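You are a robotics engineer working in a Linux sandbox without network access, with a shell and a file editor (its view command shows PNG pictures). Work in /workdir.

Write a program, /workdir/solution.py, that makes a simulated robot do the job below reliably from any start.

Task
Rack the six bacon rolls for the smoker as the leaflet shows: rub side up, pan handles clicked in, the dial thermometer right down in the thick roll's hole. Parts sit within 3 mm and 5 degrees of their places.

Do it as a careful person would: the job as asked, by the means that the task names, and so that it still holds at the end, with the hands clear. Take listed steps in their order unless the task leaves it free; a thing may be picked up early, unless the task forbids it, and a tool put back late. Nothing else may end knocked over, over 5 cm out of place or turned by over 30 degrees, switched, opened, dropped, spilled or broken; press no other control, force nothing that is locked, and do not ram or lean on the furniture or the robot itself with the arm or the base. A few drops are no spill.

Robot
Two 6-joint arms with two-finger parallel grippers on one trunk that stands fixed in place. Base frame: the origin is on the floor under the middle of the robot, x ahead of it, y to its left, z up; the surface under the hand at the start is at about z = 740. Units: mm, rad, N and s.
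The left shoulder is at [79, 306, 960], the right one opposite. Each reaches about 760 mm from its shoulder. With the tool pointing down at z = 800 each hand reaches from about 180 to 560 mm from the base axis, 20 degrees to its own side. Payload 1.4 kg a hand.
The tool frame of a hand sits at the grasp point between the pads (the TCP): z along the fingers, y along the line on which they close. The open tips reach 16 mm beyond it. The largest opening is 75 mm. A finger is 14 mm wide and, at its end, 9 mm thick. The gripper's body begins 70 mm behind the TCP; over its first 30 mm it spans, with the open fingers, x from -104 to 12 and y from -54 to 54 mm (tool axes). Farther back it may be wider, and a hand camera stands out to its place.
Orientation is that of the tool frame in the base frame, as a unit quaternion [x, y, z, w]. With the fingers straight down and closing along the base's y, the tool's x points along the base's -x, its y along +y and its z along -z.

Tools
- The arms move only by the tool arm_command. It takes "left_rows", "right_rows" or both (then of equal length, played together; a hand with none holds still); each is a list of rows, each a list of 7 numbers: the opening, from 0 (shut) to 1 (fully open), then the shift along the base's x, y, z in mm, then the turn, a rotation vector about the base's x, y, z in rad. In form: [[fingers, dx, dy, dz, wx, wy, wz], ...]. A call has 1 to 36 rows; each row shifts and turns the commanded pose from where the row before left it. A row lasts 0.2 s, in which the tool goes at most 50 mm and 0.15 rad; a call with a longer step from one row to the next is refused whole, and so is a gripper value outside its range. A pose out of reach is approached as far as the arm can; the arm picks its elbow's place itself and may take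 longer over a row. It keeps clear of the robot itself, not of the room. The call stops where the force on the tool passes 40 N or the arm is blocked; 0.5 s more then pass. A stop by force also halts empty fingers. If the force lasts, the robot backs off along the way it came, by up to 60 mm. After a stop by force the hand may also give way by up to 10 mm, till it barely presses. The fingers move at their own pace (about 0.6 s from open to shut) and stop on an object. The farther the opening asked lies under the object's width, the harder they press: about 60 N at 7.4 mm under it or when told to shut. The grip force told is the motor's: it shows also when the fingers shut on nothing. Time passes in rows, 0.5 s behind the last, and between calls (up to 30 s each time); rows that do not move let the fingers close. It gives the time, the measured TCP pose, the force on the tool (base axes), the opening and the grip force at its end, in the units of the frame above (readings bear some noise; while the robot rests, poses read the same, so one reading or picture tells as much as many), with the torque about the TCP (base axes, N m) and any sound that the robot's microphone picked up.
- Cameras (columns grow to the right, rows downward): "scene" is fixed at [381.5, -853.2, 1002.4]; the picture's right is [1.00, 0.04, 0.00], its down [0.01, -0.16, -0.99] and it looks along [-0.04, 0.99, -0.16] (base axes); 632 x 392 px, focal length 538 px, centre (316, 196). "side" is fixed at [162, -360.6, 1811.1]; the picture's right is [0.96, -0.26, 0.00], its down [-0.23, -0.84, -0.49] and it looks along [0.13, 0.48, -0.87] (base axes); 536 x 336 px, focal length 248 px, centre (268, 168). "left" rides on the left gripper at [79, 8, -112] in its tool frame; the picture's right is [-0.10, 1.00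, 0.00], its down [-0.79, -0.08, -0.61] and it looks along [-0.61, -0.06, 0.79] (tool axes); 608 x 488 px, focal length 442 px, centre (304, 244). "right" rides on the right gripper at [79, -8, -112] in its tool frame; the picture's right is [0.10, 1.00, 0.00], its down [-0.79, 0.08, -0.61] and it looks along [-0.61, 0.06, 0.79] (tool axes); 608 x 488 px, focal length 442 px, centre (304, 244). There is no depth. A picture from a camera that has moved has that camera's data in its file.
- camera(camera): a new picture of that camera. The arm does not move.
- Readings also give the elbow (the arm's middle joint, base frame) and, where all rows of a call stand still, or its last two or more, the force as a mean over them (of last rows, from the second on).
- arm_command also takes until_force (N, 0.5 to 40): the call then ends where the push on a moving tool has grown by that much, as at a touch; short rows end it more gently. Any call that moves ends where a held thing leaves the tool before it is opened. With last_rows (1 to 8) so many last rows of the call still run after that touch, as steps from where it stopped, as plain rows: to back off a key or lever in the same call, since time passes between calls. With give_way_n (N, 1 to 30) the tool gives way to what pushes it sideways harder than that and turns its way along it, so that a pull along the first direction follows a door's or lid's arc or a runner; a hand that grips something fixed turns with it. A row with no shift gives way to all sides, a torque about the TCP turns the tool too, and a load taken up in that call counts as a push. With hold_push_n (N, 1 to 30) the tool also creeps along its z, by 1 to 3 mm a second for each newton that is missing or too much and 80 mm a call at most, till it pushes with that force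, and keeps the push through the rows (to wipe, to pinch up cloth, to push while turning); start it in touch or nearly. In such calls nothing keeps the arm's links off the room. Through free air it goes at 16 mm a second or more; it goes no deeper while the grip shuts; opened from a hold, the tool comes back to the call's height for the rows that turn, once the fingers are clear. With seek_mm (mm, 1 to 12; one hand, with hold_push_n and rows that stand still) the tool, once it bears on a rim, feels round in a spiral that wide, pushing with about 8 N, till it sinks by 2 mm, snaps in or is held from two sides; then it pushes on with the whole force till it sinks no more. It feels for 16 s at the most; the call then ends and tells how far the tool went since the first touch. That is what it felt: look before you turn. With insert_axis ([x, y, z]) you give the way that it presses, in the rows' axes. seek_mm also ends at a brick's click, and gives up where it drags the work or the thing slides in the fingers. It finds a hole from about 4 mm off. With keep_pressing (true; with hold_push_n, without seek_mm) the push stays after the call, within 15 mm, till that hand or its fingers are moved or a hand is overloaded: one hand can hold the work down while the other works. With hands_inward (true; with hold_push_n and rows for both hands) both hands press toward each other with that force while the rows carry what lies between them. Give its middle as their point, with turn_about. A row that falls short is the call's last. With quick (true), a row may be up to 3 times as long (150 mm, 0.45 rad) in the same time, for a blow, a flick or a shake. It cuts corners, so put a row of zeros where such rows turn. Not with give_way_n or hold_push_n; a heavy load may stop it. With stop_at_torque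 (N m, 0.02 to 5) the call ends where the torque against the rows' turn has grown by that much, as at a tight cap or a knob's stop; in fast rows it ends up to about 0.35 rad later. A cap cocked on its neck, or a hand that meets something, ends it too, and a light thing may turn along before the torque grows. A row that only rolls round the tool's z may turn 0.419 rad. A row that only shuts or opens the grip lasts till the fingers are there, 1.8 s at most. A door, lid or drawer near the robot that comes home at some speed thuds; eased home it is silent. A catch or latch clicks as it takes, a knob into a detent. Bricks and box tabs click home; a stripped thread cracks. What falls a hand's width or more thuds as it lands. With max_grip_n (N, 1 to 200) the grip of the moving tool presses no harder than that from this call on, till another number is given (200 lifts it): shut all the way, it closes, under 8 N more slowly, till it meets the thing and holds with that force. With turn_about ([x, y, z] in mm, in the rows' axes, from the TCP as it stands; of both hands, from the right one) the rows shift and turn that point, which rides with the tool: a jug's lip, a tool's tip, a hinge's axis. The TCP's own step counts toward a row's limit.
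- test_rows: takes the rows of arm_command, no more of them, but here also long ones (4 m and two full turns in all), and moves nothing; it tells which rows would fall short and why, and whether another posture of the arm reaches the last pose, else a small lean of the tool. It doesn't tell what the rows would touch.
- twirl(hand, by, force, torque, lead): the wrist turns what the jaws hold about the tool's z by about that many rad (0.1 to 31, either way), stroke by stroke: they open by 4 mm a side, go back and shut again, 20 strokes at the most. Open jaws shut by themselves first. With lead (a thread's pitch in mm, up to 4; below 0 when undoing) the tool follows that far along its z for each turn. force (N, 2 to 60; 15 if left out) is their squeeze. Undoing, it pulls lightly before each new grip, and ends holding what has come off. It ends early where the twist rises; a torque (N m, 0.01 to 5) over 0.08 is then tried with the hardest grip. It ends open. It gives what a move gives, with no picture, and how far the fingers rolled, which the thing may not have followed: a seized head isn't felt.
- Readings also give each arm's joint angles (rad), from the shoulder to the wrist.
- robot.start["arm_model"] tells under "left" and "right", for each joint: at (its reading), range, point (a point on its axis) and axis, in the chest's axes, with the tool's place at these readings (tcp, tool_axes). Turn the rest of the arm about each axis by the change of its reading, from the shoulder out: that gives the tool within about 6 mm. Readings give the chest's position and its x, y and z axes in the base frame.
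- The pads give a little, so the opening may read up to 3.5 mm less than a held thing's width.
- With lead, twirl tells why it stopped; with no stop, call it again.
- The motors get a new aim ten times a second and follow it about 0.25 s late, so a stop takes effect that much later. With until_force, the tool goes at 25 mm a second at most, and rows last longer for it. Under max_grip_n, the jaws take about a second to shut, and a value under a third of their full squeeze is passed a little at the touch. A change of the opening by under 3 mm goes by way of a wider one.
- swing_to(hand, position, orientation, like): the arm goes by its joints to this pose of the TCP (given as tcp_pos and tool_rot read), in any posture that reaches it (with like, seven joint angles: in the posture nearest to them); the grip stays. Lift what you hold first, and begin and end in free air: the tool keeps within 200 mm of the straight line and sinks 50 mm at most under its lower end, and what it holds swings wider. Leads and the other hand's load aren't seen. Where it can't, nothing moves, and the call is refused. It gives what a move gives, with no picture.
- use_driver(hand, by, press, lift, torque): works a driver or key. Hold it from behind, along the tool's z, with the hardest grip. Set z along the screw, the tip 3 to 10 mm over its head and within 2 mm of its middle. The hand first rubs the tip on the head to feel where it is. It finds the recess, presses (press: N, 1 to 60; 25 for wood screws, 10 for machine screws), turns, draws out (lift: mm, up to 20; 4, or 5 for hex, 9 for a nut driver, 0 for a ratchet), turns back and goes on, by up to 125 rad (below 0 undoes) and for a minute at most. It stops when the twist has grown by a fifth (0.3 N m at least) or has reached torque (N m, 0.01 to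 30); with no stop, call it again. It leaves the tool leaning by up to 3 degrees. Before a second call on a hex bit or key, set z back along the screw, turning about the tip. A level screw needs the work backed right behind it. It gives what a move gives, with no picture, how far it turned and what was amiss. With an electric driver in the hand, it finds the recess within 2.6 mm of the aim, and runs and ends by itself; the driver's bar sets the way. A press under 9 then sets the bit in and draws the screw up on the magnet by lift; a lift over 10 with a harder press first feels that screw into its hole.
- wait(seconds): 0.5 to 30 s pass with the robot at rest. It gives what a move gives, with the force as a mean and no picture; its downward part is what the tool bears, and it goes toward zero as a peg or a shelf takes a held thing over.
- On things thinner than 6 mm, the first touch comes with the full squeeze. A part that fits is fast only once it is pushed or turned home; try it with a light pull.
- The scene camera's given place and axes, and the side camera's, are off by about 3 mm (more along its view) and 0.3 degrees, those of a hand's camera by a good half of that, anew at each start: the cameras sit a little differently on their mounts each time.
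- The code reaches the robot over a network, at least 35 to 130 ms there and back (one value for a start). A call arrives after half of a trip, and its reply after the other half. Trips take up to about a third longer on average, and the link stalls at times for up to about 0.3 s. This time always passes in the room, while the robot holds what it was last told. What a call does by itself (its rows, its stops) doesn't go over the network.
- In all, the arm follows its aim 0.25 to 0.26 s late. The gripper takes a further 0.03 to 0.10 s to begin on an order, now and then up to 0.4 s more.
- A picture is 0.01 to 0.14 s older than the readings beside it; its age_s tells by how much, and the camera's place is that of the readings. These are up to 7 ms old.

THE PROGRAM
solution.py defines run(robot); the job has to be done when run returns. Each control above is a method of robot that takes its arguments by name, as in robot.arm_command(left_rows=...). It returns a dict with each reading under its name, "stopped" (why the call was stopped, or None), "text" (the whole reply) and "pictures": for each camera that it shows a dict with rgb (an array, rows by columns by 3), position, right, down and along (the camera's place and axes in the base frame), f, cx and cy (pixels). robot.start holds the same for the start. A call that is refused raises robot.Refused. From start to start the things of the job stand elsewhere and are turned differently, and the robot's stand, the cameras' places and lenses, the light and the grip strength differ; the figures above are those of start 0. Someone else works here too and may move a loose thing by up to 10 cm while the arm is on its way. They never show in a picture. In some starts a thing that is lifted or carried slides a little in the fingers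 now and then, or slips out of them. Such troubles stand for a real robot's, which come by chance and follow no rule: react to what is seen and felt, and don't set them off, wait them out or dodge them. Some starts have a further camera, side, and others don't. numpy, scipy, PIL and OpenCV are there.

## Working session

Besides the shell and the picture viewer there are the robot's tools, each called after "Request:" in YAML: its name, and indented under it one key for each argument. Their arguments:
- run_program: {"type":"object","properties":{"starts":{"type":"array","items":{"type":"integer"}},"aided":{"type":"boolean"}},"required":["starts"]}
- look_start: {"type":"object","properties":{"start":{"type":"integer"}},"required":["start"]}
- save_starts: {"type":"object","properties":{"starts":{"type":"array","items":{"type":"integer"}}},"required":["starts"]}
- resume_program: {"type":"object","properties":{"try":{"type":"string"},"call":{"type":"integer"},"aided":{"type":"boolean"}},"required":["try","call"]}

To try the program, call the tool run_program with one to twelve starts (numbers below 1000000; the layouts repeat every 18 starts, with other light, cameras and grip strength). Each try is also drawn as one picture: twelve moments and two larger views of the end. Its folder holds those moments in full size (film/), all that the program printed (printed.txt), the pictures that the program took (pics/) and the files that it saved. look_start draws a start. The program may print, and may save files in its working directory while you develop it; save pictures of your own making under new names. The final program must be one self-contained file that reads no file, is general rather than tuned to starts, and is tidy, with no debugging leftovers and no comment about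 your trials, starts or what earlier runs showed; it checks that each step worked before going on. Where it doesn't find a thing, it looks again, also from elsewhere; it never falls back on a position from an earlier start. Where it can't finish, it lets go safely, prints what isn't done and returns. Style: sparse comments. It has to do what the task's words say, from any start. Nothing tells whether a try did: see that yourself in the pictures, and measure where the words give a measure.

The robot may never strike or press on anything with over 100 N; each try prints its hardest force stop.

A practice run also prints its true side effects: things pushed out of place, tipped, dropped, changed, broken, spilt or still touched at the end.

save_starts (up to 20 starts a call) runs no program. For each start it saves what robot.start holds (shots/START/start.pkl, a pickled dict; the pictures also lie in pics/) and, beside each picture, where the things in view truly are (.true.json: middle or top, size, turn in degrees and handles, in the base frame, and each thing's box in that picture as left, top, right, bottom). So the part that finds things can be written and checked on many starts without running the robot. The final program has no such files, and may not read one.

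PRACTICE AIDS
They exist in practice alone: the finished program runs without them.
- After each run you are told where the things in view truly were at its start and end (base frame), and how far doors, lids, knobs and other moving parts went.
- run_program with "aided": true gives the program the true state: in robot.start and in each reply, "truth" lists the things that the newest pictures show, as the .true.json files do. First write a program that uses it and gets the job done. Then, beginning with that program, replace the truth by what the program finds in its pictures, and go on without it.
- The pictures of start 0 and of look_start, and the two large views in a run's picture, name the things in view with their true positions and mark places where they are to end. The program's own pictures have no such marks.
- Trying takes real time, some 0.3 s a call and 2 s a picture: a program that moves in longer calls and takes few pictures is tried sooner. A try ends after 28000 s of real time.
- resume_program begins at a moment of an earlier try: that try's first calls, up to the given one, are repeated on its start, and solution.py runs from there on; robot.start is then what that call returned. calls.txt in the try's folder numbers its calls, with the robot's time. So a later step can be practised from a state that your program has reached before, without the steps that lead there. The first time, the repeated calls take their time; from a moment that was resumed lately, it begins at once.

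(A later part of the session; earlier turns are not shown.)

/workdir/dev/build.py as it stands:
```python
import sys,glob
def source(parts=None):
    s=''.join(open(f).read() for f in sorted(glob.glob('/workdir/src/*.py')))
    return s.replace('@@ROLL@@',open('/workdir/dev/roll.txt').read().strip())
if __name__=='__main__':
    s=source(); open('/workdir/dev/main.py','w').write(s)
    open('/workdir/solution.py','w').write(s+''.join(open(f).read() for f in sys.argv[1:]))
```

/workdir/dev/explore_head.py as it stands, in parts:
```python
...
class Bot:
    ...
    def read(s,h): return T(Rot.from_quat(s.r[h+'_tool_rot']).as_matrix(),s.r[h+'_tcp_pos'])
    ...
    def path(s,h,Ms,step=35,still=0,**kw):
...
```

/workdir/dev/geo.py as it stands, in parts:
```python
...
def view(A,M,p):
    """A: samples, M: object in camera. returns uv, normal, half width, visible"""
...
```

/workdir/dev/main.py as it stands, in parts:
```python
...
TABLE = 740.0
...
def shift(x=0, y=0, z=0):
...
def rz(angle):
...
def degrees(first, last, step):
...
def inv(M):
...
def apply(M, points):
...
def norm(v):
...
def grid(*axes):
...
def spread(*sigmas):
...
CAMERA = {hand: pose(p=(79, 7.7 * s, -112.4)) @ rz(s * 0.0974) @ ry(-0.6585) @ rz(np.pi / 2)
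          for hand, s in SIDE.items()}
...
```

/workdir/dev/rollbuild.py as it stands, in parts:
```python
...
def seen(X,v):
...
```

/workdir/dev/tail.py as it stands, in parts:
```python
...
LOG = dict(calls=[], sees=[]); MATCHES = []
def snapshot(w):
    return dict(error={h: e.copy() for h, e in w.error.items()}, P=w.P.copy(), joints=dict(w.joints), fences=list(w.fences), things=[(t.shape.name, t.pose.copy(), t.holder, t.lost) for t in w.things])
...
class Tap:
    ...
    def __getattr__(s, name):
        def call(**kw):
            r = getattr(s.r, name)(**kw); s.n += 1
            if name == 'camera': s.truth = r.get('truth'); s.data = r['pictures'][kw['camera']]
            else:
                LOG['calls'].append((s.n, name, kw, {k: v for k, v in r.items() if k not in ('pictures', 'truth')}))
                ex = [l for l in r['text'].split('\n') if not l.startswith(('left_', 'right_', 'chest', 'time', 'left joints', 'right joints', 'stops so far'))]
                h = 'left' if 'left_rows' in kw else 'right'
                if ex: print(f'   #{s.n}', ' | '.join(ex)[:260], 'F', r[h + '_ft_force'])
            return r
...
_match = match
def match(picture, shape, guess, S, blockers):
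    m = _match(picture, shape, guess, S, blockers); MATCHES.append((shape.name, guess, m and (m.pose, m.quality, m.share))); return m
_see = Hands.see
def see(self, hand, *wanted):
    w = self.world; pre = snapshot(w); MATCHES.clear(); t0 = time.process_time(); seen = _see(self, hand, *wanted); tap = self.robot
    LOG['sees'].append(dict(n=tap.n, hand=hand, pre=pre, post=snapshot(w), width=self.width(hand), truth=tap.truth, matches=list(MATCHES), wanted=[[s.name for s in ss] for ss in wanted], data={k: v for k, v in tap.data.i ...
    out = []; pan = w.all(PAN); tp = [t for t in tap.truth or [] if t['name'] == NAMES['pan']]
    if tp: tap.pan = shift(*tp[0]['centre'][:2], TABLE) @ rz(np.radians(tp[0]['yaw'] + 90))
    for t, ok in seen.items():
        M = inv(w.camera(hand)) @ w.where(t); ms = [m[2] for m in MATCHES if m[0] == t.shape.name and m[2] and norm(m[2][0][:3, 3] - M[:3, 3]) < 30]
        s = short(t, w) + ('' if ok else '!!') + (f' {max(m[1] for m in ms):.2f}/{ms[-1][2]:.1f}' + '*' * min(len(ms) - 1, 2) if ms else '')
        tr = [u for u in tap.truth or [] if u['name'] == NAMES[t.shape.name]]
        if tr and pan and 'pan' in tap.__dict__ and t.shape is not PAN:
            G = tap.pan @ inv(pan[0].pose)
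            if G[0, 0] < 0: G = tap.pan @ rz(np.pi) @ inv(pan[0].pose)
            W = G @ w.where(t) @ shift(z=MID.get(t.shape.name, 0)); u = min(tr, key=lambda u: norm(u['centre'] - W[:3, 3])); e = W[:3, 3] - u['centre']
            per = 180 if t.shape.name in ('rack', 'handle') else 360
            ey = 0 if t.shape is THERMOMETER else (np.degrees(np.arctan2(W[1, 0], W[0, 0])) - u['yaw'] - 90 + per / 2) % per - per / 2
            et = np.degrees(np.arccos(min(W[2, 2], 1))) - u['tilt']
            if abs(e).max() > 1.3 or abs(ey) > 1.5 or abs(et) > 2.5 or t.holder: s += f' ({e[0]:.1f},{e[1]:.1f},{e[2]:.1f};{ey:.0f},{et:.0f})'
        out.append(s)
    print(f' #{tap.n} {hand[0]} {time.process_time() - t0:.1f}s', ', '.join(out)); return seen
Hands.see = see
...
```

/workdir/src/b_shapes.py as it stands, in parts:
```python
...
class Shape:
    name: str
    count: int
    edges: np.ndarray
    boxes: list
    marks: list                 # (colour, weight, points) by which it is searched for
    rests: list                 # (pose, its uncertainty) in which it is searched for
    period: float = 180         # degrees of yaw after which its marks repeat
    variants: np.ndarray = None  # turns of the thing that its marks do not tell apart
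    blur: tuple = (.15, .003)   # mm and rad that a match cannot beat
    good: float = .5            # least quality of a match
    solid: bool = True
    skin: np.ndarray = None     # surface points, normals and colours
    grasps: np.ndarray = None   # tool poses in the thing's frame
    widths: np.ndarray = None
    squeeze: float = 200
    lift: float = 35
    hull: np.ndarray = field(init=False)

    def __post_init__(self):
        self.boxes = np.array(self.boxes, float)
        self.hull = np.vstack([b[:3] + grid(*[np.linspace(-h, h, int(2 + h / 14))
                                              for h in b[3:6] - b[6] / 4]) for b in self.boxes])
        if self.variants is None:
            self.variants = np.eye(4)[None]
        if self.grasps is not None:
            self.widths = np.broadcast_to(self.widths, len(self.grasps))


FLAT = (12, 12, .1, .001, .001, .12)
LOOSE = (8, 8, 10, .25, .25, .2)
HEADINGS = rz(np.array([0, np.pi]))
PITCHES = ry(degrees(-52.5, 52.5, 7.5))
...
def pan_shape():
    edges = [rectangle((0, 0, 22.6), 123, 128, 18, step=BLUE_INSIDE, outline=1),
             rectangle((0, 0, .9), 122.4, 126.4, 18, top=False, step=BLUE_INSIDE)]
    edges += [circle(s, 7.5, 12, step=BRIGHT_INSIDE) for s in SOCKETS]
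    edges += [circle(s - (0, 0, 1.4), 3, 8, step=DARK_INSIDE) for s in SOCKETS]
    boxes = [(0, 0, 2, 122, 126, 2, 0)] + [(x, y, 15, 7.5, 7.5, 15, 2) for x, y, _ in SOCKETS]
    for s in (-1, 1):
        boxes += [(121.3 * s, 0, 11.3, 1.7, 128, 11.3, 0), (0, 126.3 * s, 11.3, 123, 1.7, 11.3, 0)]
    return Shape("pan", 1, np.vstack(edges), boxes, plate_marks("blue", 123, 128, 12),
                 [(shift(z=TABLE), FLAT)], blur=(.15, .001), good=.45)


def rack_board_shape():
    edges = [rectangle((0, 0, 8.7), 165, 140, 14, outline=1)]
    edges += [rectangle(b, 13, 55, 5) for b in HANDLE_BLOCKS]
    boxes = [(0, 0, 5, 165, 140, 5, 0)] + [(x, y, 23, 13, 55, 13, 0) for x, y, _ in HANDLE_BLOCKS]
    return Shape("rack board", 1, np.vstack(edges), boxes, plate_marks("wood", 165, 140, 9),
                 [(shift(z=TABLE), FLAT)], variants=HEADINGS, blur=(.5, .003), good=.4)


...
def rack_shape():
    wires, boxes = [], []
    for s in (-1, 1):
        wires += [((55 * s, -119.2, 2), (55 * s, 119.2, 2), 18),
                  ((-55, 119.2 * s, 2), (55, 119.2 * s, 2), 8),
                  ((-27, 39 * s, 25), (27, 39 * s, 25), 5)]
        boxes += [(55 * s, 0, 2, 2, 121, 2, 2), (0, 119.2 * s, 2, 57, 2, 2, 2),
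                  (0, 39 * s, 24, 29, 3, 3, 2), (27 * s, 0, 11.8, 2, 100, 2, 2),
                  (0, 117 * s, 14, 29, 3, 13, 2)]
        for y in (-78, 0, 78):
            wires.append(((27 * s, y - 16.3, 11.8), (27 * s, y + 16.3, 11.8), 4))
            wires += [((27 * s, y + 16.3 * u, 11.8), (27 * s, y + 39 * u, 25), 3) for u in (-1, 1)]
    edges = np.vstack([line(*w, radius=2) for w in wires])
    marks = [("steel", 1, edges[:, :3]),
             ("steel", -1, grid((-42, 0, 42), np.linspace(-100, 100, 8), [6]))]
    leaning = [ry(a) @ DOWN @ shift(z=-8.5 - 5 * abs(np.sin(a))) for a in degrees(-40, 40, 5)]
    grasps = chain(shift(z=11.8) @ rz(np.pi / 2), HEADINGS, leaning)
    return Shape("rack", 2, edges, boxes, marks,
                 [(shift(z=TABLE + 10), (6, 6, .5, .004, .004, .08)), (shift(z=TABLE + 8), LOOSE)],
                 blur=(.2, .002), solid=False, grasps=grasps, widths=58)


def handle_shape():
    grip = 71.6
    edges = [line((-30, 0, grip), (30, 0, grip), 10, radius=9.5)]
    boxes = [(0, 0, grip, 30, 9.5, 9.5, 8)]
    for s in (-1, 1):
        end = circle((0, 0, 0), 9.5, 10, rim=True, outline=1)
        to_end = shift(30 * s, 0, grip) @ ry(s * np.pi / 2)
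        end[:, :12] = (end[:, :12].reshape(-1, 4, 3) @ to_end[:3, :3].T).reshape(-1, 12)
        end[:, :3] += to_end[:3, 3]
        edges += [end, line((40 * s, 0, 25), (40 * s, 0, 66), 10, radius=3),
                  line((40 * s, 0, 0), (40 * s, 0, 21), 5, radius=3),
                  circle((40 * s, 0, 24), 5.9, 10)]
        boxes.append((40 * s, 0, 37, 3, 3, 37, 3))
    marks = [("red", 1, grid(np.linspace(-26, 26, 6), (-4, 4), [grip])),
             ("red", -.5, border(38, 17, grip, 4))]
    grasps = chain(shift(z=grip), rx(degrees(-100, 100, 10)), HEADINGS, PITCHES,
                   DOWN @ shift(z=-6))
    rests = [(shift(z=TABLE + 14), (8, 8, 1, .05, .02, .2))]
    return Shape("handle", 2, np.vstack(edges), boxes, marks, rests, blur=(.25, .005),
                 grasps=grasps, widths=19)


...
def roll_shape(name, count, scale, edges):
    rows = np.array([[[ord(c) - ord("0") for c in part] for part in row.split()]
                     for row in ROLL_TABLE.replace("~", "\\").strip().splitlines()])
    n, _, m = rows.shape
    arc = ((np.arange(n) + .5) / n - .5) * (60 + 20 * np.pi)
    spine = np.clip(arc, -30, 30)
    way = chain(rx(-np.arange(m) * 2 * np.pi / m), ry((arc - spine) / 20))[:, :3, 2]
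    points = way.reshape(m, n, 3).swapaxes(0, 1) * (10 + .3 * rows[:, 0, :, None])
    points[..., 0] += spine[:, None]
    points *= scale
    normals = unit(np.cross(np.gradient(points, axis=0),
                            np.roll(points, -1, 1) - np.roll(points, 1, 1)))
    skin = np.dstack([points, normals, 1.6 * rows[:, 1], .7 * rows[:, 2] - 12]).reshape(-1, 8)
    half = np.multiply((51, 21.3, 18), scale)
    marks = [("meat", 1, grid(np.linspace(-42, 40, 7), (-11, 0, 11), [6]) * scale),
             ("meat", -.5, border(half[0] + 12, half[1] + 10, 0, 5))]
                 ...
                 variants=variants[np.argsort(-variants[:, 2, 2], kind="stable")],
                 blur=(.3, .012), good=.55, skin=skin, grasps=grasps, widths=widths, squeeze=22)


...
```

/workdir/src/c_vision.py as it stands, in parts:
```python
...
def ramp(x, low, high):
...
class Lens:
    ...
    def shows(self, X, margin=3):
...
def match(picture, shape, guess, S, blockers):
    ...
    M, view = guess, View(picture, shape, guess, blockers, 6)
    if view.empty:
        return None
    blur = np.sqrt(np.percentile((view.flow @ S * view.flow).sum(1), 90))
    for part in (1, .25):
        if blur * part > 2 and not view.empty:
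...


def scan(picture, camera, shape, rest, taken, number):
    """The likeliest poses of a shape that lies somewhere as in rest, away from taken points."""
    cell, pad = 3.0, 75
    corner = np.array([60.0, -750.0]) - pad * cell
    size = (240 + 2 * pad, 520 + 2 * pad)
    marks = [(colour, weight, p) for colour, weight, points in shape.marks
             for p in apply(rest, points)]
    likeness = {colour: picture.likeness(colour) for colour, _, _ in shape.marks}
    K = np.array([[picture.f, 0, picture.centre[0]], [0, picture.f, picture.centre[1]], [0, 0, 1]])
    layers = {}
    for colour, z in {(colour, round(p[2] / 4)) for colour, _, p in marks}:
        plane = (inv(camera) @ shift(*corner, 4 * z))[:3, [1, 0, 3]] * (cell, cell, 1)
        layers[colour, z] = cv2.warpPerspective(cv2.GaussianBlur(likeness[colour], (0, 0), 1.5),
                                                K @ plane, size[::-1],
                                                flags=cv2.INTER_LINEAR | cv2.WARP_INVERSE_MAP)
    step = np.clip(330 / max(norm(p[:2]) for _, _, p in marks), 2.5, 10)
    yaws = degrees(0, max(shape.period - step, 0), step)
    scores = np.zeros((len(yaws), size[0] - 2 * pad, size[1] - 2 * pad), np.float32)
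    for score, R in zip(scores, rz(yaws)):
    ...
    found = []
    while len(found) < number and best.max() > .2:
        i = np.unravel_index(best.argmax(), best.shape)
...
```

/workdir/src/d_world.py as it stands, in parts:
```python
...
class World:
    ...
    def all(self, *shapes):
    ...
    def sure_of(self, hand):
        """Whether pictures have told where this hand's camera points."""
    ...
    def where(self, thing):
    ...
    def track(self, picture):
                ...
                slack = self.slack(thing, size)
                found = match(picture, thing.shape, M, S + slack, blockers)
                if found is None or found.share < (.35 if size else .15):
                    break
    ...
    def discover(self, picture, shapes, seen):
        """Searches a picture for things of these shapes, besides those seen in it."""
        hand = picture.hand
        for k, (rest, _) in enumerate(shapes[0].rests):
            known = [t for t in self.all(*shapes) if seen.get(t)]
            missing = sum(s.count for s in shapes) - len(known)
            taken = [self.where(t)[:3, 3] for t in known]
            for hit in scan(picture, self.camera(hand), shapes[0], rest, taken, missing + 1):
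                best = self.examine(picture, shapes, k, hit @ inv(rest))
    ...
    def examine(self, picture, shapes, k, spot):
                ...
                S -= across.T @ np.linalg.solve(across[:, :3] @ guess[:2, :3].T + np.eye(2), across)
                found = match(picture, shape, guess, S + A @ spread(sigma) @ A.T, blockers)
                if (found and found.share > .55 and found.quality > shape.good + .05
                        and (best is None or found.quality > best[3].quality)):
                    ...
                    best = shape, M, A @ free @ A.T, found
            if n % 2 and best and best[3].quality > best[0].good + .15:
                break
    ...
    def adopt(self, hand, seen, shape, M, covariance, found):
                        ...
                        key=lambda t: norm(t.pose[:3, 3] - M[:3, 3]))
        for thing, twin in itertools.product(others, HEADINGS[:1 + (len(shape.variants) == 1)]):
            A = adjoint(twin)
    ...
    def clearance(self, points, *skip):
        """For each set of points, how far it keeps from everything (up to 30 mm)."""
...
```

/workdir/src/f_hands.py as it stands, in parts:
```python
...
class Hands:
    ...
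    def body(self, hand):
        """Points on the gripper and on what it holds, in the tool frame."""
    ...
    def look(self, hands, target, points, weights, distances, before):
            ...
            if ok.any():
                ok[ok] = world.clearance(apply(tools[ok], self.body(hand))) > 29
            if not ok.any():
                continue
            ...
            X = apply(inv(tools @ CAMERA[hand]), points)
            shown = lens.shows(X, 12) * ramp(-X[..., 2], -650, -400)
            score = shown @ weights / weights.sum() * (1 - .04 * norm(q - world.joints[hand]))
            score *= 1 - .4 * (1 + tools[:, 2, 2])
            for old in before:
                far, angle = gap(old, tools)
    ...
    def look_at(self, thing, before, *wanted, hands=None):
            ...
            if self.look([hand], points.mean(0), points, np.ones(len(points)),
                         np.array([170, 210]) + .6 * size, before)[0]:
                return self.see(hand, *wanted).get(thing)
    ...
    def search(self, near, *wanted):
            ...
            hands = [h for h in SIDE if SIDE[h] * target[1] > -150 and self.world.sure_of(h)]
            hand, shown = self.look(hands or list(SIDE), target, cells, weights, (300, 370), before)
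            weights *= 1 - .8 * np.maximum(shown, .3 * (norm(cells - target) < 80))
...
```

View /workdir/tmp/m.png

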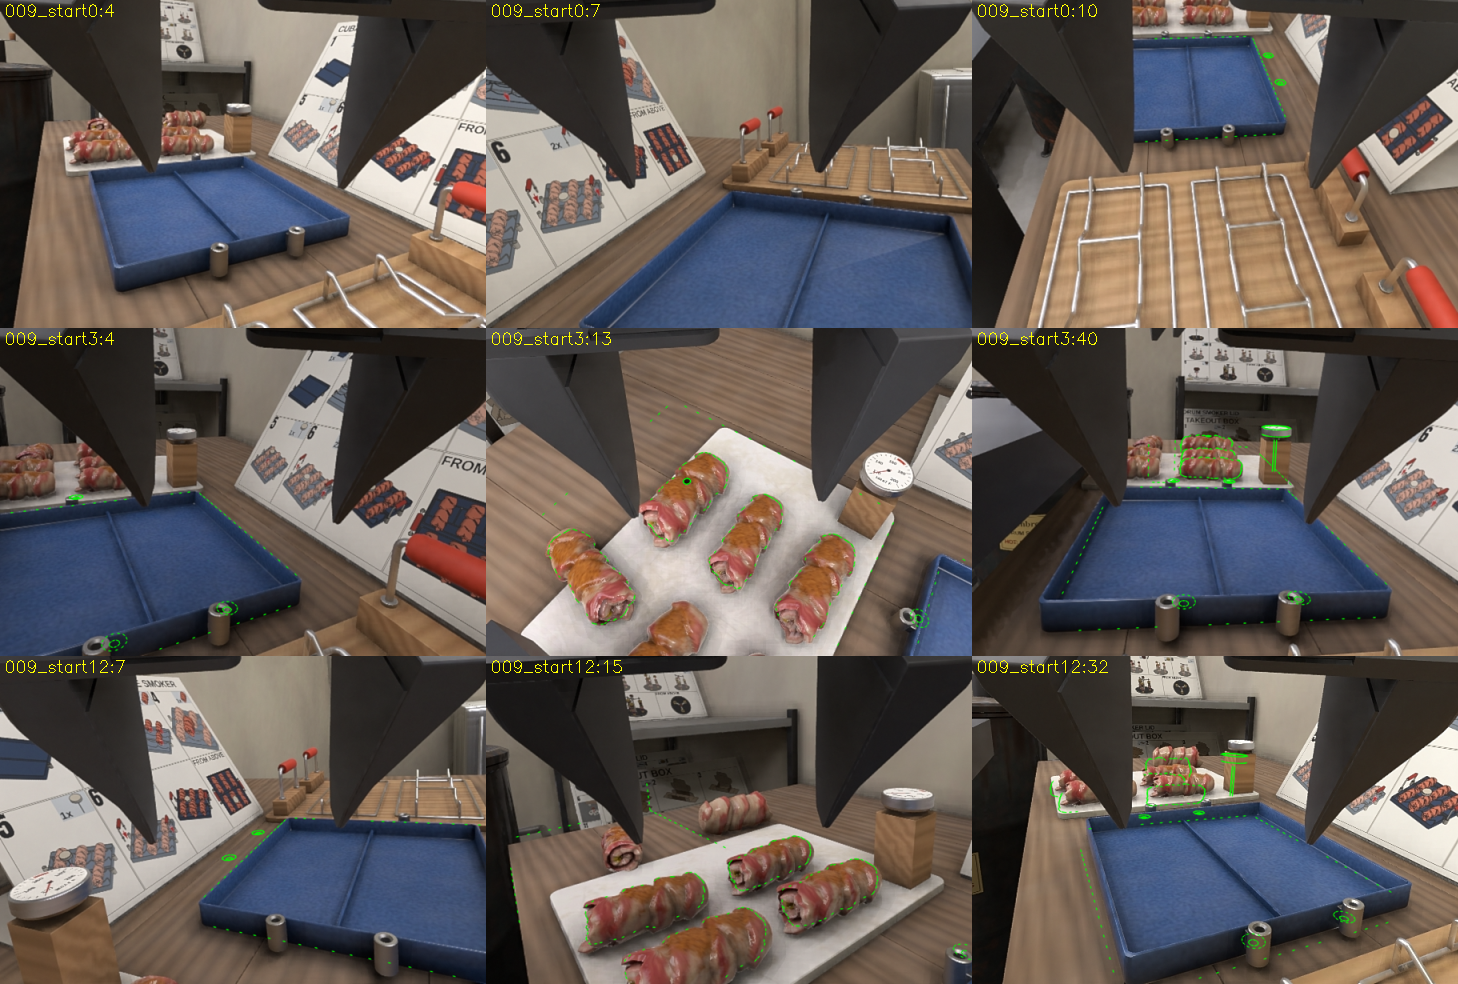

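```bash
cd /workdir; cat > dev/ed.py <<'E'
def sub(f,*pairs):
    f='/workdir/src/'+f if '/' not in f else f; s=open(f).read()
    for a,b in zip(pairs[::2],pairs[1::2]):
        assert s.count(a)==1,(f,s.count(a),a[:70]); s=s.replace(a,b)
    open(f,'w').write(s)
def between(f,a,b,new):
    f='/workdir/src/'+f if '/' not in f else f; s=open(f).read(); i=s.index(a); j=s.index(b,i) if b else len(s); open(f,'w').write(s[:i]+new+s[j:])
E
python - <<'E'
import sys; sys.path.insert(0,'dev')
from ed import *
sub('b_shapes.py',
'''    period: float = 180         # degrees of yaw after which its marks repeat
''','''    period: float = 180         # degrees of yaw after which its marks repeat
    two_way: bool = False       # the same when turned end for end
''',
'good: float = .5 ','good: float = .65',
'''[(shift(z=TABLE), FLAT)], blur=(.15, .001), good=.45)''','''[(shift(z=TABLE), FLAT)], period=90, two_way=True, variants=QUARTERS[:2],
                 blur=(.15, .001))''',
'''marks("wood", 165, 140, 9),
                 [(shift(z=TABLE), FLAT)], variants=HEADINGS, blur=(.5, .003), good=.4)''','''marks("wood", 165, 140, 9),
                 [(shift(z=TABLE), FLAT)], variants=QUARTERS, blur=(.5, .003), good=.75)''',
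'variants=HEADINGS, blur=(.5, .003), good=.4)','variants=HEADINGS, blur=(.5, .003), good=.75)',
'HEADINGS = rz(np.array([0, np.pi]))','QUARTERS = rz(degrees(0, 270, 90))\nHEADINGS = QUARTERS[::2]',
'blur=(.2, .002), solid=False','two_way=True, blur=(.2, .002), solid=False',
'marks, rests, blur=(.25, .005),\n                 grasps','marks, rests, two_way=True,\n                 blur=(.25, .005), good=.5, grasps',
'good=.55, skin','good=.6, skin')
sub('c_vision.py',
'def match(picture, shape, guess, S, blockers):','def match(picture, shape, guess, S, blockers, least_share):',
'''    if view.empty:
        return None
    blur''','''    if view.empty or view.share < least_share:
        return None
    blur''',
'for part in (1, .25):','for part in (1, .6, .25) if blur > 15 else (1, .25):',
'''    cell, pad = 3.0, 75
    corner = np.array([60.0, -750.0]) - pad * cell
    size = (240 + 2 * pad, 520 + 2 * pad)
    marks = [(colour, weight, p) for colour, weight, points in shape.marks
             for p in apply(rest, points)]
''','''    marks = [(colour, weight, p) for colour, weight, points in shape.marks
             for p in apply(rest, points)]
    radius = max(norm(p[:2]) for _, _, p in marks)
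    cell = 3 if radius < 150 else 5
    pad = int(radius / cell) + 2
    floor = grid(np.arange(120, 800, 20), np.arange(-740, 760, 20), [TABLE])
    X = apply(inv(camera), floor)
    floor = floor[picture.shows(X) & (X[:, 2] < 700), :2]
    if not len(floor):
        return []
    corner = floor.min(0) - pad * cell
    size = (np.ptp(floor, axis=0) / cell).astype(int) + 2 * pad + 1
''',
'K @ plane, size[::-1],','K @ plane, size[::-1].tolist(),',
'np.clip(330 / max(norm(p[:2]) for _, _, p in marks), 2.5, 10)','min(110 * cell / radius, 10)',
'best.max() > .2','best.max() > .3')
sub('d_world.py',
'''                found = match(picture, thing.shape, M, S + slack, blockers)
                if found is None or found.share < (.35 if size else .15):''','''                found = match(picture, thing.shape, M, S + slack, blockers, .35 if size else .2)
                if found is None:''',
'''            known = [t for t in self.all(*shapes) if seen.get(t)]
''','''            known = [t for t in self.all(*shapes) if seen.get(t, sure and not t.lost)]
''',
'''        hand = picture.hand
        for k, (rest, _)''','''        hand, sure = picture.hand, self.sure_of(picture.hand)
        for k, (rest, _)''',
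'''            taken = [self.where(t)[:3, 3] for t in known]
''','''            if not missing:
                return
            taken = [self.where(t)[:3, 3] for t in known]
''',
'S + A @ spread(sigma) @ A.T, blockers)','S + A @ spread(sigma) @ A.T, blockers, .6)',
'found.share > .55 and found.quality > shape.good + .05','found.share > .6 and found.quality > shape.good + .07',
'best[0].good + .15','best[0].good + .18',
'HEADINGS[:1 + (len(shape.variants) == 1)]','HEADINGS[:1 + shape.two_way]')
sub('f_hands.py',
'''                ok[ok] = world.clearance(apply(tools[ok], self.body(hand))) > 29
''','''                body = apply(tools[ok], self.body(hand))
                ok[ok] = (world.clearance(body) > 29) & (body[..., 2].min(1) > TABLE + 125)
''',
'''            shown = lens.shows(X, 12) * ramp(-X[..., 2], -650, -400)
''','''            steep = ((tools @ CAMERA[hand])[:, 2:3, 3] - points[:, 2]) / norm(X)
            shown = lens.shows(X, 12) * ramp(-X[..., 2], -750, -400) * ramp(steep, .35, .8)
''',
'            score *= 1 - .4 * (1 + tools[:, 2, 2])\n','            score *= (300 / norm(X).mean(1)) ** .3\n',
'np.array([170, 210]) + .6 * size','np.array([160, 210, 260]) + .6 * size','(300, 370)','(330, 420)')
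sub('/workdir/dev/tail.py','def match(picture, shape, guess, S, blockers):\n    m = _match(picture, shape, guess, S, blockers)','def match(picture, shape, guess, *a):\n    m = _match(picture, shape, guess, *a)',
"    print(f' #{tap.n} {hand[0]} {time.process_time() - t0:.1f}s', ', '.join(out)); return seen","    note(f' #{tap.n} {hand[0]} {time.process_time() - t0:.1f}s', ', '.join(out)); return seen",
"print(f'   #{s.n}',","note(f'   #{s.n}',",
"def snapshot(w):","def note(*a): print(*a, file=open('notes.txt', 'a'))\ndef snapshot(w):")
E
python dev/build.py dev/tail.py; python -c "import solution"
```

```text
(no output)
```

Request:
run_program:
  starts: [0,3,12,16]
  aided: true

```text
start 0: the program ran to its end; ended at 94 s after 37 calls; force stops 0; side effects: none; picture: runs/010_start0/film.png
truly, at the start (base frame, mm): blue drip pan middle [415.0, 92.0, 755.0], turned -90.0 degrees; wire cradle rack middle [322.0, -240.0, 763.0], turned -89.0 degrees; wire cradle rack middle [460.0, -237.0, 763.0], turned -89.0 degrees; slim bacon roll middle [339.0, 527.0, 766.0], turned -10.0 degrees; slim bacon roll middle [328.0, 392.0, 768.0], turned -93.0 degrees; slim bacon roll middle [331.0, 310.0, 768.0], turned -89.0 degrees; slim bacon roll middle [465.0, 310.0, 768.0], turned -92.0 degrees; slim bacon roll middle [467.0, 389.0, 768.0], turned -87.0 degrees; thick bacon roll middle [541.0, 547.0, 767.0], turned -78.0 degrees; dial meat thermometer middle [565.0, 302.0, 798.0], turned -90.0 degrees; red pan handle middle [555.0, -160.0, 795.0], turned 1.0 degrees; red pan handle middle [558.0, -310.0, 795.0], turned 1.0 degrees; white meat board middle [430.0, 392.0, 780.0], turned -90.0 degrees; rack board middle [420.0, -238.0, 758.0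], turned -89.0 degrees
truly, at the end (base frame, mm): blue drip pan middle [415.0, 92.0, 755.0], turned -90.0 degrees; wire cradle rack middle [322.0, -240.0, 763.0], turned -89.0 degrees; wire cradle rack middle [460.0, -237.0, 763.0], turned -89.0 degrees; slim bacon roll middle [339.0, 527.0, 766.0], turned -10.0 degrees; slim bacon roll middle [328.0, 392.0, 768.0], turned -93.0 degrees; slim bacon roll middle [331.0, 310.0, 768.0], turned -89.0 degrees; slim bacon roll middle [465.0, 310.0, 768.0], turned -92.0 degrees; slim bacon roll middle [467.0, 389.0, 768.0], turned -87.0 degrees; thick bacon roll middle [541.0, 547.0, 767.0], turned -78.0 degrees; dial meat thermometer middle [565.0, 302.0, 798.0], turned -90.0 degrees; red pan handle middle [555.0, -160.0, 795.0], turned 1.0 degrees; red pan handle middle [558.0, -310.0, 795.0], turned 1.0 degrees; white meat board middle [430.0, 392.0, 780.0], turned -90.0 degrees; rack board middle [420.0, -238.0, 758.0], turned -89.0 degrees

start 3: the program ran to its end; ended at 132 s after 48 calls; force stops 0; side effects: none; picture: runs/010_start3/film.png
truly, at the start (base frame, mm): blue drip pan middle [315.0, 42.0, 755.0], turned -90.0 degrees; wire cradle rack middle [230.0, -267.0, 763.0], turned -89.0 degrees; wire cradle rack middle [368.0, -265.0, 763.0], turned -89.0 degrees; slim bacon roll middle [229.0, 455.0, 768.0], turned -12.0 degrees; slim bacon roll middle [208.0, 348.0, 768.0], turned -95.0 degrees; slim bacon roll middle [208.0, 266.0, 768.0], turned -91.0 degrees; slim bacon roll middle [342.0, 262.0, 768.0], turned -94.0 degrees; slim bacon roll middle [347.0, 341.0, 768.0], turned -89.0 degrees; thick bacon roll middle [353.0, 423.0, 773.0], turned -93.0 degrees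; dial meat thermometer middle [442.0, 250.0, 798.0], turned -92.0 degrees; red pan handle middle [463.0, -189.0, 795.0], turned 1.0 degrees; red pan handle middle [465.0, -339.0, 795.0], turned 1.0 degrees; rack board middle [328.0, -266.0, 758.0], turned -89.0 degrees; white meat board middle [310.0, 345.0, 780.0], turned -92.0 degrees
truly, at the end (base frame, mm): blue drip pan middle [315.0, 42.0, 755.0], turned -90.0 degrees; wire cradle rack middle [230.0, -267.0, 763.0], turned -89.0 degrees; wire cradle rack middle [368.0, -265.0, 763.0], turned -89.0 degrees; slim bacon roll middle [229.0, 455.0, 768.0], turned -12.0 degrees; slim bacon roll middle [208.0, 348.0, 768.0], turned -95.0 degrees; slim bacon roll middle [208.0, 266.0, 768.0], turned -91.0 degrees; slim bacon roll middle [342.0, 262.0, 768.0], turned -94.0 degrees; slim bacon roll middle [347.0, 341.0, 768.0], turned -89.0 degrees; thick bacon roll middle [353.0, 423.0, 773.0], turned -93.0 degrees; dial meat thermometer middle [442.0, 250.0, 798.0], turned -92.0 degrees; red pan handle middle [463.0, -189.0, 795.0], turned 1.0 degrees; red pan handle middle [465.0, -339.0, 795.0], turned 1.0 degrees; white meat board middle [310.0, 345.0, 780.0], turned -92.0 degrees; rack board middle [328.0, -266.0, 758.0], turned -89.0 degrees
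truly, parts that move: smoker lid turns from 0 (shut) to 102 (open) degrees: -0 at the start, -0 to -0 on the way, -0 at the end; smoker chimney cap turns from 0 (shut) to 100 (open) degrees: 100 at the start, 100 to 100 on the way, 100 at the end
Traceback (most recent call last):
  File "solution.py", line 1375, in run
    try: _run(Tap(robot))
         ~~~~^^^^^^^^^^^^
  File "solution.py", line 1323, in run
    Job(robot).survey()
    ~~~~~~~~~~~~~~~~~^^
  File "solution.py", line 1319, in survey
    self.search(self.pan.pose[:2, 3] + (0, 330 * SIDE[hand]), *wanted)
    ~~~~~~~~~~~^^^^^^^^^^^^^^^^^^^^^^^^^^^^^^^^^^^^^^^^^^^^^^^^^^^^^^^
  File "solution.py", line 1296, in search
    raise Stuck("not found: " + ", ".join(s.name for s in missing()))
<run_path>.Stuck: not found: meat board

start 12: the program ran to its end; ended at 73 s after 26 calls; force stops 0; side effects: none; picture: runs/010_start12/film.png
truly, at the start (base frame, mm): blue drip pan middle [415.0, -8.0, 755.0], turned -90.0 degrees; wire cradle rack middle [334.0, -313.0, 763.0], turned -90.0 degrees; wire cradle rack middle [472.0, -312.0, 763.0], turned -90.0 degrees; slim bacon roll middle [347.0, 488.0, 760.0], turned -12.0 degrees; slim bacon roll middle [321.0, 313.0, 768.0], turned -91.0 degrees; slim bacon roll middle [327.0, 231.0, 768.0], turned -87.0 degrees; slim bacon roll middle [461.0, 236.0, 768.0], turned -90.0 degrees; slim bacon roll middle [460.0, 315.0, 768.0], turned -85.0 degrees; thick bacon roll middle [527.0, 493.0, 767.0], turned 83.0 degrees; dial meat thermometer middle [561.0, 232.0, 798.0], turned -88.0 degrees; red pan handle middle [568.0, -237.0, 795.0], turned 0.0 degrees; red pan handle middle [568.0, -387.0, 795.0], turned 0.0 degrees; rack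 board middle [432.0, -312.0, 758.0], turned -90.0 degrees; white meat board middle [423.0, 317.0, 780.0], turned -88.0 degrees
truly, at the end (base frame, mm): blue drip pan middle [415.0, -8.0, 755.0], turned -90.0 degrees; wire cradle rack middle [334.0, -313.0, 763.0], turned -90.0 degrees; wire cradle rack middle [472.0, -312.0, 763.0], turned -90.0 degrees; slim bacon roll middle [347.0, 488.0, 760.0], turned -12.0 degrees; slim bacon roll middle [321.0, 313.0, 768.0], turned -91.0 degrees; slim bacon roll middle [327.0, 231.0, 768.0], turned -87.0 degrees; slim bacon roll middle [461.0, 236.0, 768.0], turned -90.0 degrees; slim bacon roll middle [460.0, 315.0, 768.0], turned -85.0 degrees; thick bacon roll middle [527.0, 493.0, 767.0], turned 83.0 degrees; dial meat thermometer middle [561.0, 232.0, 798.0], turned -88.0 degrees; red pan handle middle [568.0, -237.0, 795.0], turned 0.0 degrees; red pan handle middle [568.0, -387.0, 795.0], turned 0.0 degrees; rack board middle [432.0, -312.0, 758.0], turned -90.0 degrees; white meat board middle [423.0, 317.0, 780.0], turned -88.0 degrees; leaflet middle [715.0, -9.0, 873.0], turned -91.0 degrees

start 16: the program ran to its end; ended at 213 s after 43 calls; force stops 0; side effects: none; picture: runs/010_start16/film.png
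truly, at the start (base frame, mm): blue drip pan middle [515.0, 92.0, 755.0], turned -90.0 degrees; wire cradle rack middle [415.0, -264.0, 763.0], turned -89.0 degrees; wire cradle rack middle [553.0, -262.0, 763.0], turned -89.0 degrees; slim bacon roll middle [397.0, 522.0, 767.0], turned 160.0 degrees; slim bacon roll middle [413.0, 392.0, 768.0], turned -90.0 degrees; slim bacon roll middle [420.0, 311.0, 768.0], turned -86.0 degrees; slim bacon roll middle [554.0, 317.0, 768.0], turned -89.0 degrees; slim bacon roll middle [552.0, 396.0, 768.0], turned -84.0 degrees; thick bacon roll middle [619.0, 575.0, 767.0], turned -103.0 degrees; dial meat thermometer middle [654.0, 314.0, 798.0], turned -87.0 degrees; red pan handle middle [647.0, -185.0, 795.0], turned 1.0 degrees; red pan handle middle [650.0, -335.0, 795.0], turned 1.0 degrees; white meat board middle [515.0, 397.0, 780.0], turned -87.0 degrees; rack board middle [513.0, -262.0, 758.0], turned -89.0 degrees
truly, at the end (base frame, mm): blue drip pan middle [515.0, 92.0, 755.0], turned -90.0 degrees; wire cradle rack middle [415.0, -264.0, 763.0], turned -89.0 degrees; wire cradle rack middle [553.0, -262.0, 763.0], turned -89.0 degrees; slim bacon roll middle [397.0, 522.0, 767.0], turned 160.0 degrees; slim bacon roll middle [413.0, 392.0, 768.0], turned -90.0 degrees; slim bacon roll middle [420.0, 311.0, 768.0], turned -86.0 degrees; slim bacon roll middle [554.0, 317.0, 768.0], turned -89.0 degrees; slim bacon roll middle [552.0, 396.0, 768.0], turned -84.0 degrees; thick bacon roll middle [619.0, 575.0, 767.0], turned -103.0 degrees; dial meat thermometer middle [654.0, 314.0, 798.0], turned -87.0 degrees; red pan handle middle [647.0, -185.0, 795.0], turned 1.0 degrees; red pan handle middle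 [650.0, -335.0, 795.0], turned 1.0 degrees; white meat board middle [515.0, 397.0, 780.0], turned -87.0 degrees; leaflet middle [821.0, 97.0, 873.0], turned -88.0 degrees; rack board middle [513.0, -262.0, 758.0], turned -89.0 degrees
Traceback (most recent call last):
  File "solution.py", line 1375, in run
    try: _run(Tap(robot))
         ~~~~^^^^^^^^^^^^
  File "solution.py", line 1323, in run
    Job(robot).survey()
    ~~~~~~~~~~~~~~~~~^^
  File "solution.py", line 1319, in survey
    self.search(self.pan.pose[:2, 3] + (0, 330 * SIDE[hand]), *wanted)
    ~~~~~~~~~~~^^^^^^^^^^^^^^^^^^^^^^^^^^^^^^^^^^^^^^^^^^^^^^^^^^^^^^^
  File "solution.py", line 1296, in search
    raise Stuck("not found: " + ", ".join(s.name for s in missing()))
<run_path>.Stuck: not found: thick roll
```

```bash
cd /workdir; tail -n 30 runs/010*/notes.txt | cut -c1-230
```

```text
==> runs/010_start0/notes.txt <==
 #4 l 0.2s 
 #7 r 0.5s pan 0.89/0.6**
 #10 l 0.2s 
 #12 l 0.1s 
 #14 l 0.2s 
 #16 l 8.8s slim0 0.83/1.0* (14.7,28.4,-4.9;2,3), slim1 0.85/1.0** (9.3,27.1,0.5;3,2), slim2 0.81/1.0* (10.0,20.2,2.0;2,0), thick 0.79/1.0* (9.7,39.3,-1.0;5,-5), ther 0.77/0.9 (10.8,29.6,0.6;0,1)
 #18 l 3.5s pan 0.84/0.4, slim0 0.83/0.8 (1.4,-2.1,-0.7;1,2), slim1 0.85/1.0 (0.0,-2.2,0.4;1,1), slim2 0.84/0.7 (0.2,-3.6,-0.3;1,1), thick 0.83/1.0** (-0.1,0.0,1.9;3,-2), slim3 0.82/0.8* (2.2,-1.5,-5.2;3,-5), slim4 0.88/1.0* (-1.0
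 #20 l 0.5s pan 0.96/0.3, slim0 0.81/0.7, slim4 0.83/1.0 (-0.0,-0.1,1.6;0,0)
 #22 l 0.7s slim0 0.79/0.4, slim1 0.79/0.6, thick 0.79/1.0 (-0.1,0.7,0.1;3,-2), ther 0.77/0.8
 #24 l 0.8s slim2 0.74/0.3 (0.3,-1.8,-0.2;0,1), slim3 0.81/0.8 (0.5,0.3,-0.9;2,-3)
 #26 l 1.0s pan 0.91/0.7, slim0 0.87/1.0, slim1 0.82/0.5, slim2 0.83/0.8, ther 0.80/1.0, slim3 0.83/1.0, slim4 0.84/0.7, meatB 0.97/0.6
 #29 r 0.4s pan 0.94/0.6, slim2 0.80/0.6 (-0.1,-0.8,1.4;0,0), ther 0.92/0.5, slim3 0.79/0.7, slim4 0.79/0.8, meatB 0.96/0.5
 #31 r 0.6s pan 0.81/0.6, slim0 0.77/0.8, slim1 0.78/0.7, slim2 0.71/0.8 (-0.2,-0.9,1.5;0,0), slim3 0.72/1.0, slim4 0.71/1.0
 #33 r 0.2s pan 0.94/0.8, slim0 0.84/0.8
 #35 r 1.2s pan 0.90/0.4, rack0 0.97/0.9, rack1 0.97/0.8
 #37 r 0.7s rack0 0.97/0.8, rack1 0.97/0.8, rackB 0.88/0.7*, handle0 0.66/0.7 (1.5,-0.1,0.2;0,4), handle1 0.65/0.7 (-3.7,-4.5,0.2;-2,3)

==> runs/010_start12/notes.txt <==
 #4 r 0.5s pan 0.96/0.7**
 #7 l 0.2s 
 #9 l 0.1s 
 #11 l 0.3s 
 #13 l 11.0s meatB 0.85/0.6* (-17.5,4.7,-0.0;3,0), slim0 0.85/1.0* (-16.6,-0.3,10.9;4,1), slim1 0.88/1.0* (-17.7,6.3,5.7;3,2), slim2 0.84/1.0 (-12.9,2.3,10.8;4,2), slim3 0.87/1.0* (-13.6,6.9,4.2;3,4), thick 0.71/1.0** (-15.4,9.6,-
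 #15 l 4.8s pan 0.97/0.3, meatB 0.95/0.6, slim0 0.80/0.8 (-0.1,-2.2,5.0;0,1), slim1 0.86/1.0** (-1.0,-1.9,2.8;0,1), slim2 0.80/0.3 (0.1,-1.4,4.9;1,1), slim3 0.85/1.0 (-1.3,-1.1,2.8;0,2), ther 0.92/0.8 (-0.3,-1.8,0.6;0,1), slim4 0.
 #18 r 0.2s pan 0.95/0.5, slim2 0.74/0.6 (-0.4,-2.1,3.7;1,1)
 #20 r 0.1s pan 0.96/0.5
 #22 r 0.2s pan 0.93/0.4, slim2 0.76/0.8 (-0.2,-2.3,2.8;1,1)
 #24 r 1.3s pan 0.92/0.4, rackB 0.92/0.7** (-0.8,-1.8,0.3;0,0), rack0 0.96/0.9 (-0.0,-1.5,1.1;0,0), rack1 0.96/0.9, handle0 0.84/0.7
 #26 r 0.3s rackB 0.92/0.7 (-0.7,-1.8,0.4;0,0), rack0 0.97/0.9 (-0.1,-1.5,1.2;0,0), rack1 0.96/0.5, handle0 0.84/0.6, handle1 0.70/0.7 (0.8,-1.3,0.4;1,3)

==> runs/010_start16/notes.txt <==
 #4 l 0.4s pan 0.90/0.6**
 #6 l 0.1s pan 0.89/0.7
 #8 l 0.1s pan 0.95/0.5
 #10 l 0.1s pan 0.94/0.7
 #12 l 19.3s meatB 0.98/0.8* (2.0,5.2,0.0;-0,0), slim0 0.86/1.0* (5.7,5.9,-3.7;0,1), slim1 0.85/1.0* (2.1,4.6,0.6;0,1), slim2 0.79/1.0** (0.6,-5.6,15.5;0,3)
 #14 l 11.1s pan 0.87/0.5, meatB 0.99/0.4 (-0.3,1.5,0.2;-0,0), slim0 0.78/0.2, slim1 0.86/1.0* (-2.1,0.9,2.9;-0,1), slim2 0.69/0.3* (-2.7,1.5,5.8;0,2), slim3 0.86/1.0* (-1.4,1.0,3.2;1,1), slim4 0.87/1.0* (-2.5,1.8,4.5;-0,1)
 #16 l 10.9s pan 0.86/0.5, meatB 0.98/0.5, slim0 0.86/1.0**, slim1 0.87/1.0** (-1.4,0.9,2.3;-0,1), slim4 0.67/0.2 (-2.3,1.4,4.4;-1,0)
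 #18 l 7.7s meatB 1.00/0.2, slim2 0.81/0.7** (-0.5,1.2,2.2;1,1)
 #20 l 9.9s meatB 0.99/0.5 (-0.8,1.3,0.3;-0,0), slim1 0.85/1.0 (-1.1,0.6,1.7;-0,1), slim2 0.78/1.0** (-0.2,1.0,2.4;1,1), slim3 0.88/0.5 (-1.4,0.8,3.5;1,1), slim4 0.85/1.0 (-1.2,-0.0,2.3;-0,0)
 #22 l 4.5s meatB 0.98/0.6, slim0 0.79/1.0, slim1 0.80/0.8 (-0.9,0.6,1.6;-0,1), ther 0.95/0.6
 #24 l 1.4s pan 0.99/0.3, slim0 0.81/0.8, slim1 0.80/0.5, slim3 0.75/0.9 (-0.3,0.0,1.4;0,0), slim4 0.74/1.0
 #26 l 13.0s meatB 0.99/0.4, slim0 0.84/1.0
 #28 l 11.6s slim2 0.78/1.0** (-0.2,0.5,2.0;1,1)
 #30 l 10.0s pan 0.92/0.9
 #32 l 9.8s meatB 0.95/0.5, slim0 0.81/0.4, slim1 0.81/0.8**, ther 0.93/0.6
 #34 l 15.6s 
 #36 l 6.2s slim0 0.83/0.4, slim2 0.64/0.6 (-0.5,0.5,2.4;0,1), slim3 0.79/1.0 (-0.4,0.1,1.6;0,1), slim4 0.85/0.5
 #38 l 1.0s pan 0.94/0.6, meatB 0.95/0.4, slim1 0.80/0.8, ther 0.92/0.2
 #40 l 0.1s 
 #43 l 16.8s meatB 1.00/0.2

==> runs/010_start3/notes.txt <==
 #4 l 0.2s 
 #7 r 0.1s 
 #10 l 0.4s pan 0.93/0.5**
 #12 l 0.1s pan 0.97/0.6
 #14 l 0.1s pan 0.94/0.5
 #16 l 0.1s pan 0.91/0.5
 #18 l 6.0s slim0 0.86/1.0* (3.0,4.7,-2.7;2,3), thick 0.87/0.9** (2.3,6.7,-1.1;1,2), slim1 0.84/1.0* (3.2,9.1,4.3;3,5), slim2 0.87/0.5** (2.6,7.5,-3.2;2,10), ther 0.77/0.8 (-0.8,9.4,-0.7;0,2)
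 #20 l 18.0s thick 0.85/0.9** (0.2,6.1,1.4;0,1), slim3 0.84/1.0* (1.5,-0.2,8.5;1,5), slim4 0.72/0.7** (1.9,5.8,1.2;1,3)
 #22 l 1.2s pan 0.94/0.2, slim0 0.77/0.8 (0.5,-1.6,-0.4;1,2), thick 0.73/0.5, slim1 0.74/0.6 (1.7,-0.5,0.2;1,2), slim2 0.79/1.0 (0.7,0.7,-1.7;1,8), ther 0.79/0.2 (-0.3,1.5,-1.6;0,2), slim3 0.79/0.9 (0.8,-5.4,4.1;1,3), slim4 0.76/0
 #24 l 0.2s ther 0.79/0.9 (-0.2,1.3,-1.7;0,2)
 #26 l 1.4s pan 0.79/0.5, slim1!! 0.33/0.8** (1.8,-0.7,0.5;1,2), slim2 0.86/1.0 (0.8,0.2,-1.5;1,6), slim3 0.63/0.2 (0.7,-4.6,3.6;0,3), slim4!! 0.48/1.0** (1.5,-1.0,-0.0;0,3)
 #28 l 0.5s slim3 0.66/1.0 (0.8,-3.1,2.0;1,3), slim4 0.69/0.8 (1.5,-0.9,0.4;1,2)
 #30 l 0.2s 
 #32 l 0.7s pan 0.87/0.4, slim0 0.85/1.0 (0.4,-1.8,0.5;1,2), slim1 0.78/0.5 (1.3,-0.3,0.9;1,2), slim2 0.82/0.8 (0.3,-0.1,-0.5;1,5), ther 0.74/0.7, slim3 0.64/0.3 (0.7,-2.7,2.3;1,3), slim4 0.74/1.0
 #34 l 0.3s pan 0.94/0.5, ther 0.83/0.8
 #36 l 0.7s slim0 0.84/1.0 (0.4,-1.6,0.5;1,1), thick 0.84/1.0 (-0.4,-0.8,1.8;0,1), slim2 0.85/0.5 (0.4,0.1,-0.7;1,5), slim3 0.76/1.0 (0.5,-2.3,2.0;1,3)
 #38 l 0.2s 
 #40 l 0.4s pan 0.84/0.4, slim1 0.75/0.6
 #42 l 0.4s ther 0.78/0.9
 #44 l 0.8s slim0 0.85/1.0 (0.2,-1.4,0.5;1,1), thick 0.87/1.0 (-0.6,-0.7,1.9;0,1), slim2 0.83/1.0 (0.4,-0.0,-0.6;1,5), ther 0.77/0.9, slim3 0.76/0.5 (0.3,-2.3,2.0;1,3)
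 #46 l 0.2s pan 0.95/0.4
 #48 l 0.3s ther 0.73/0.9
```

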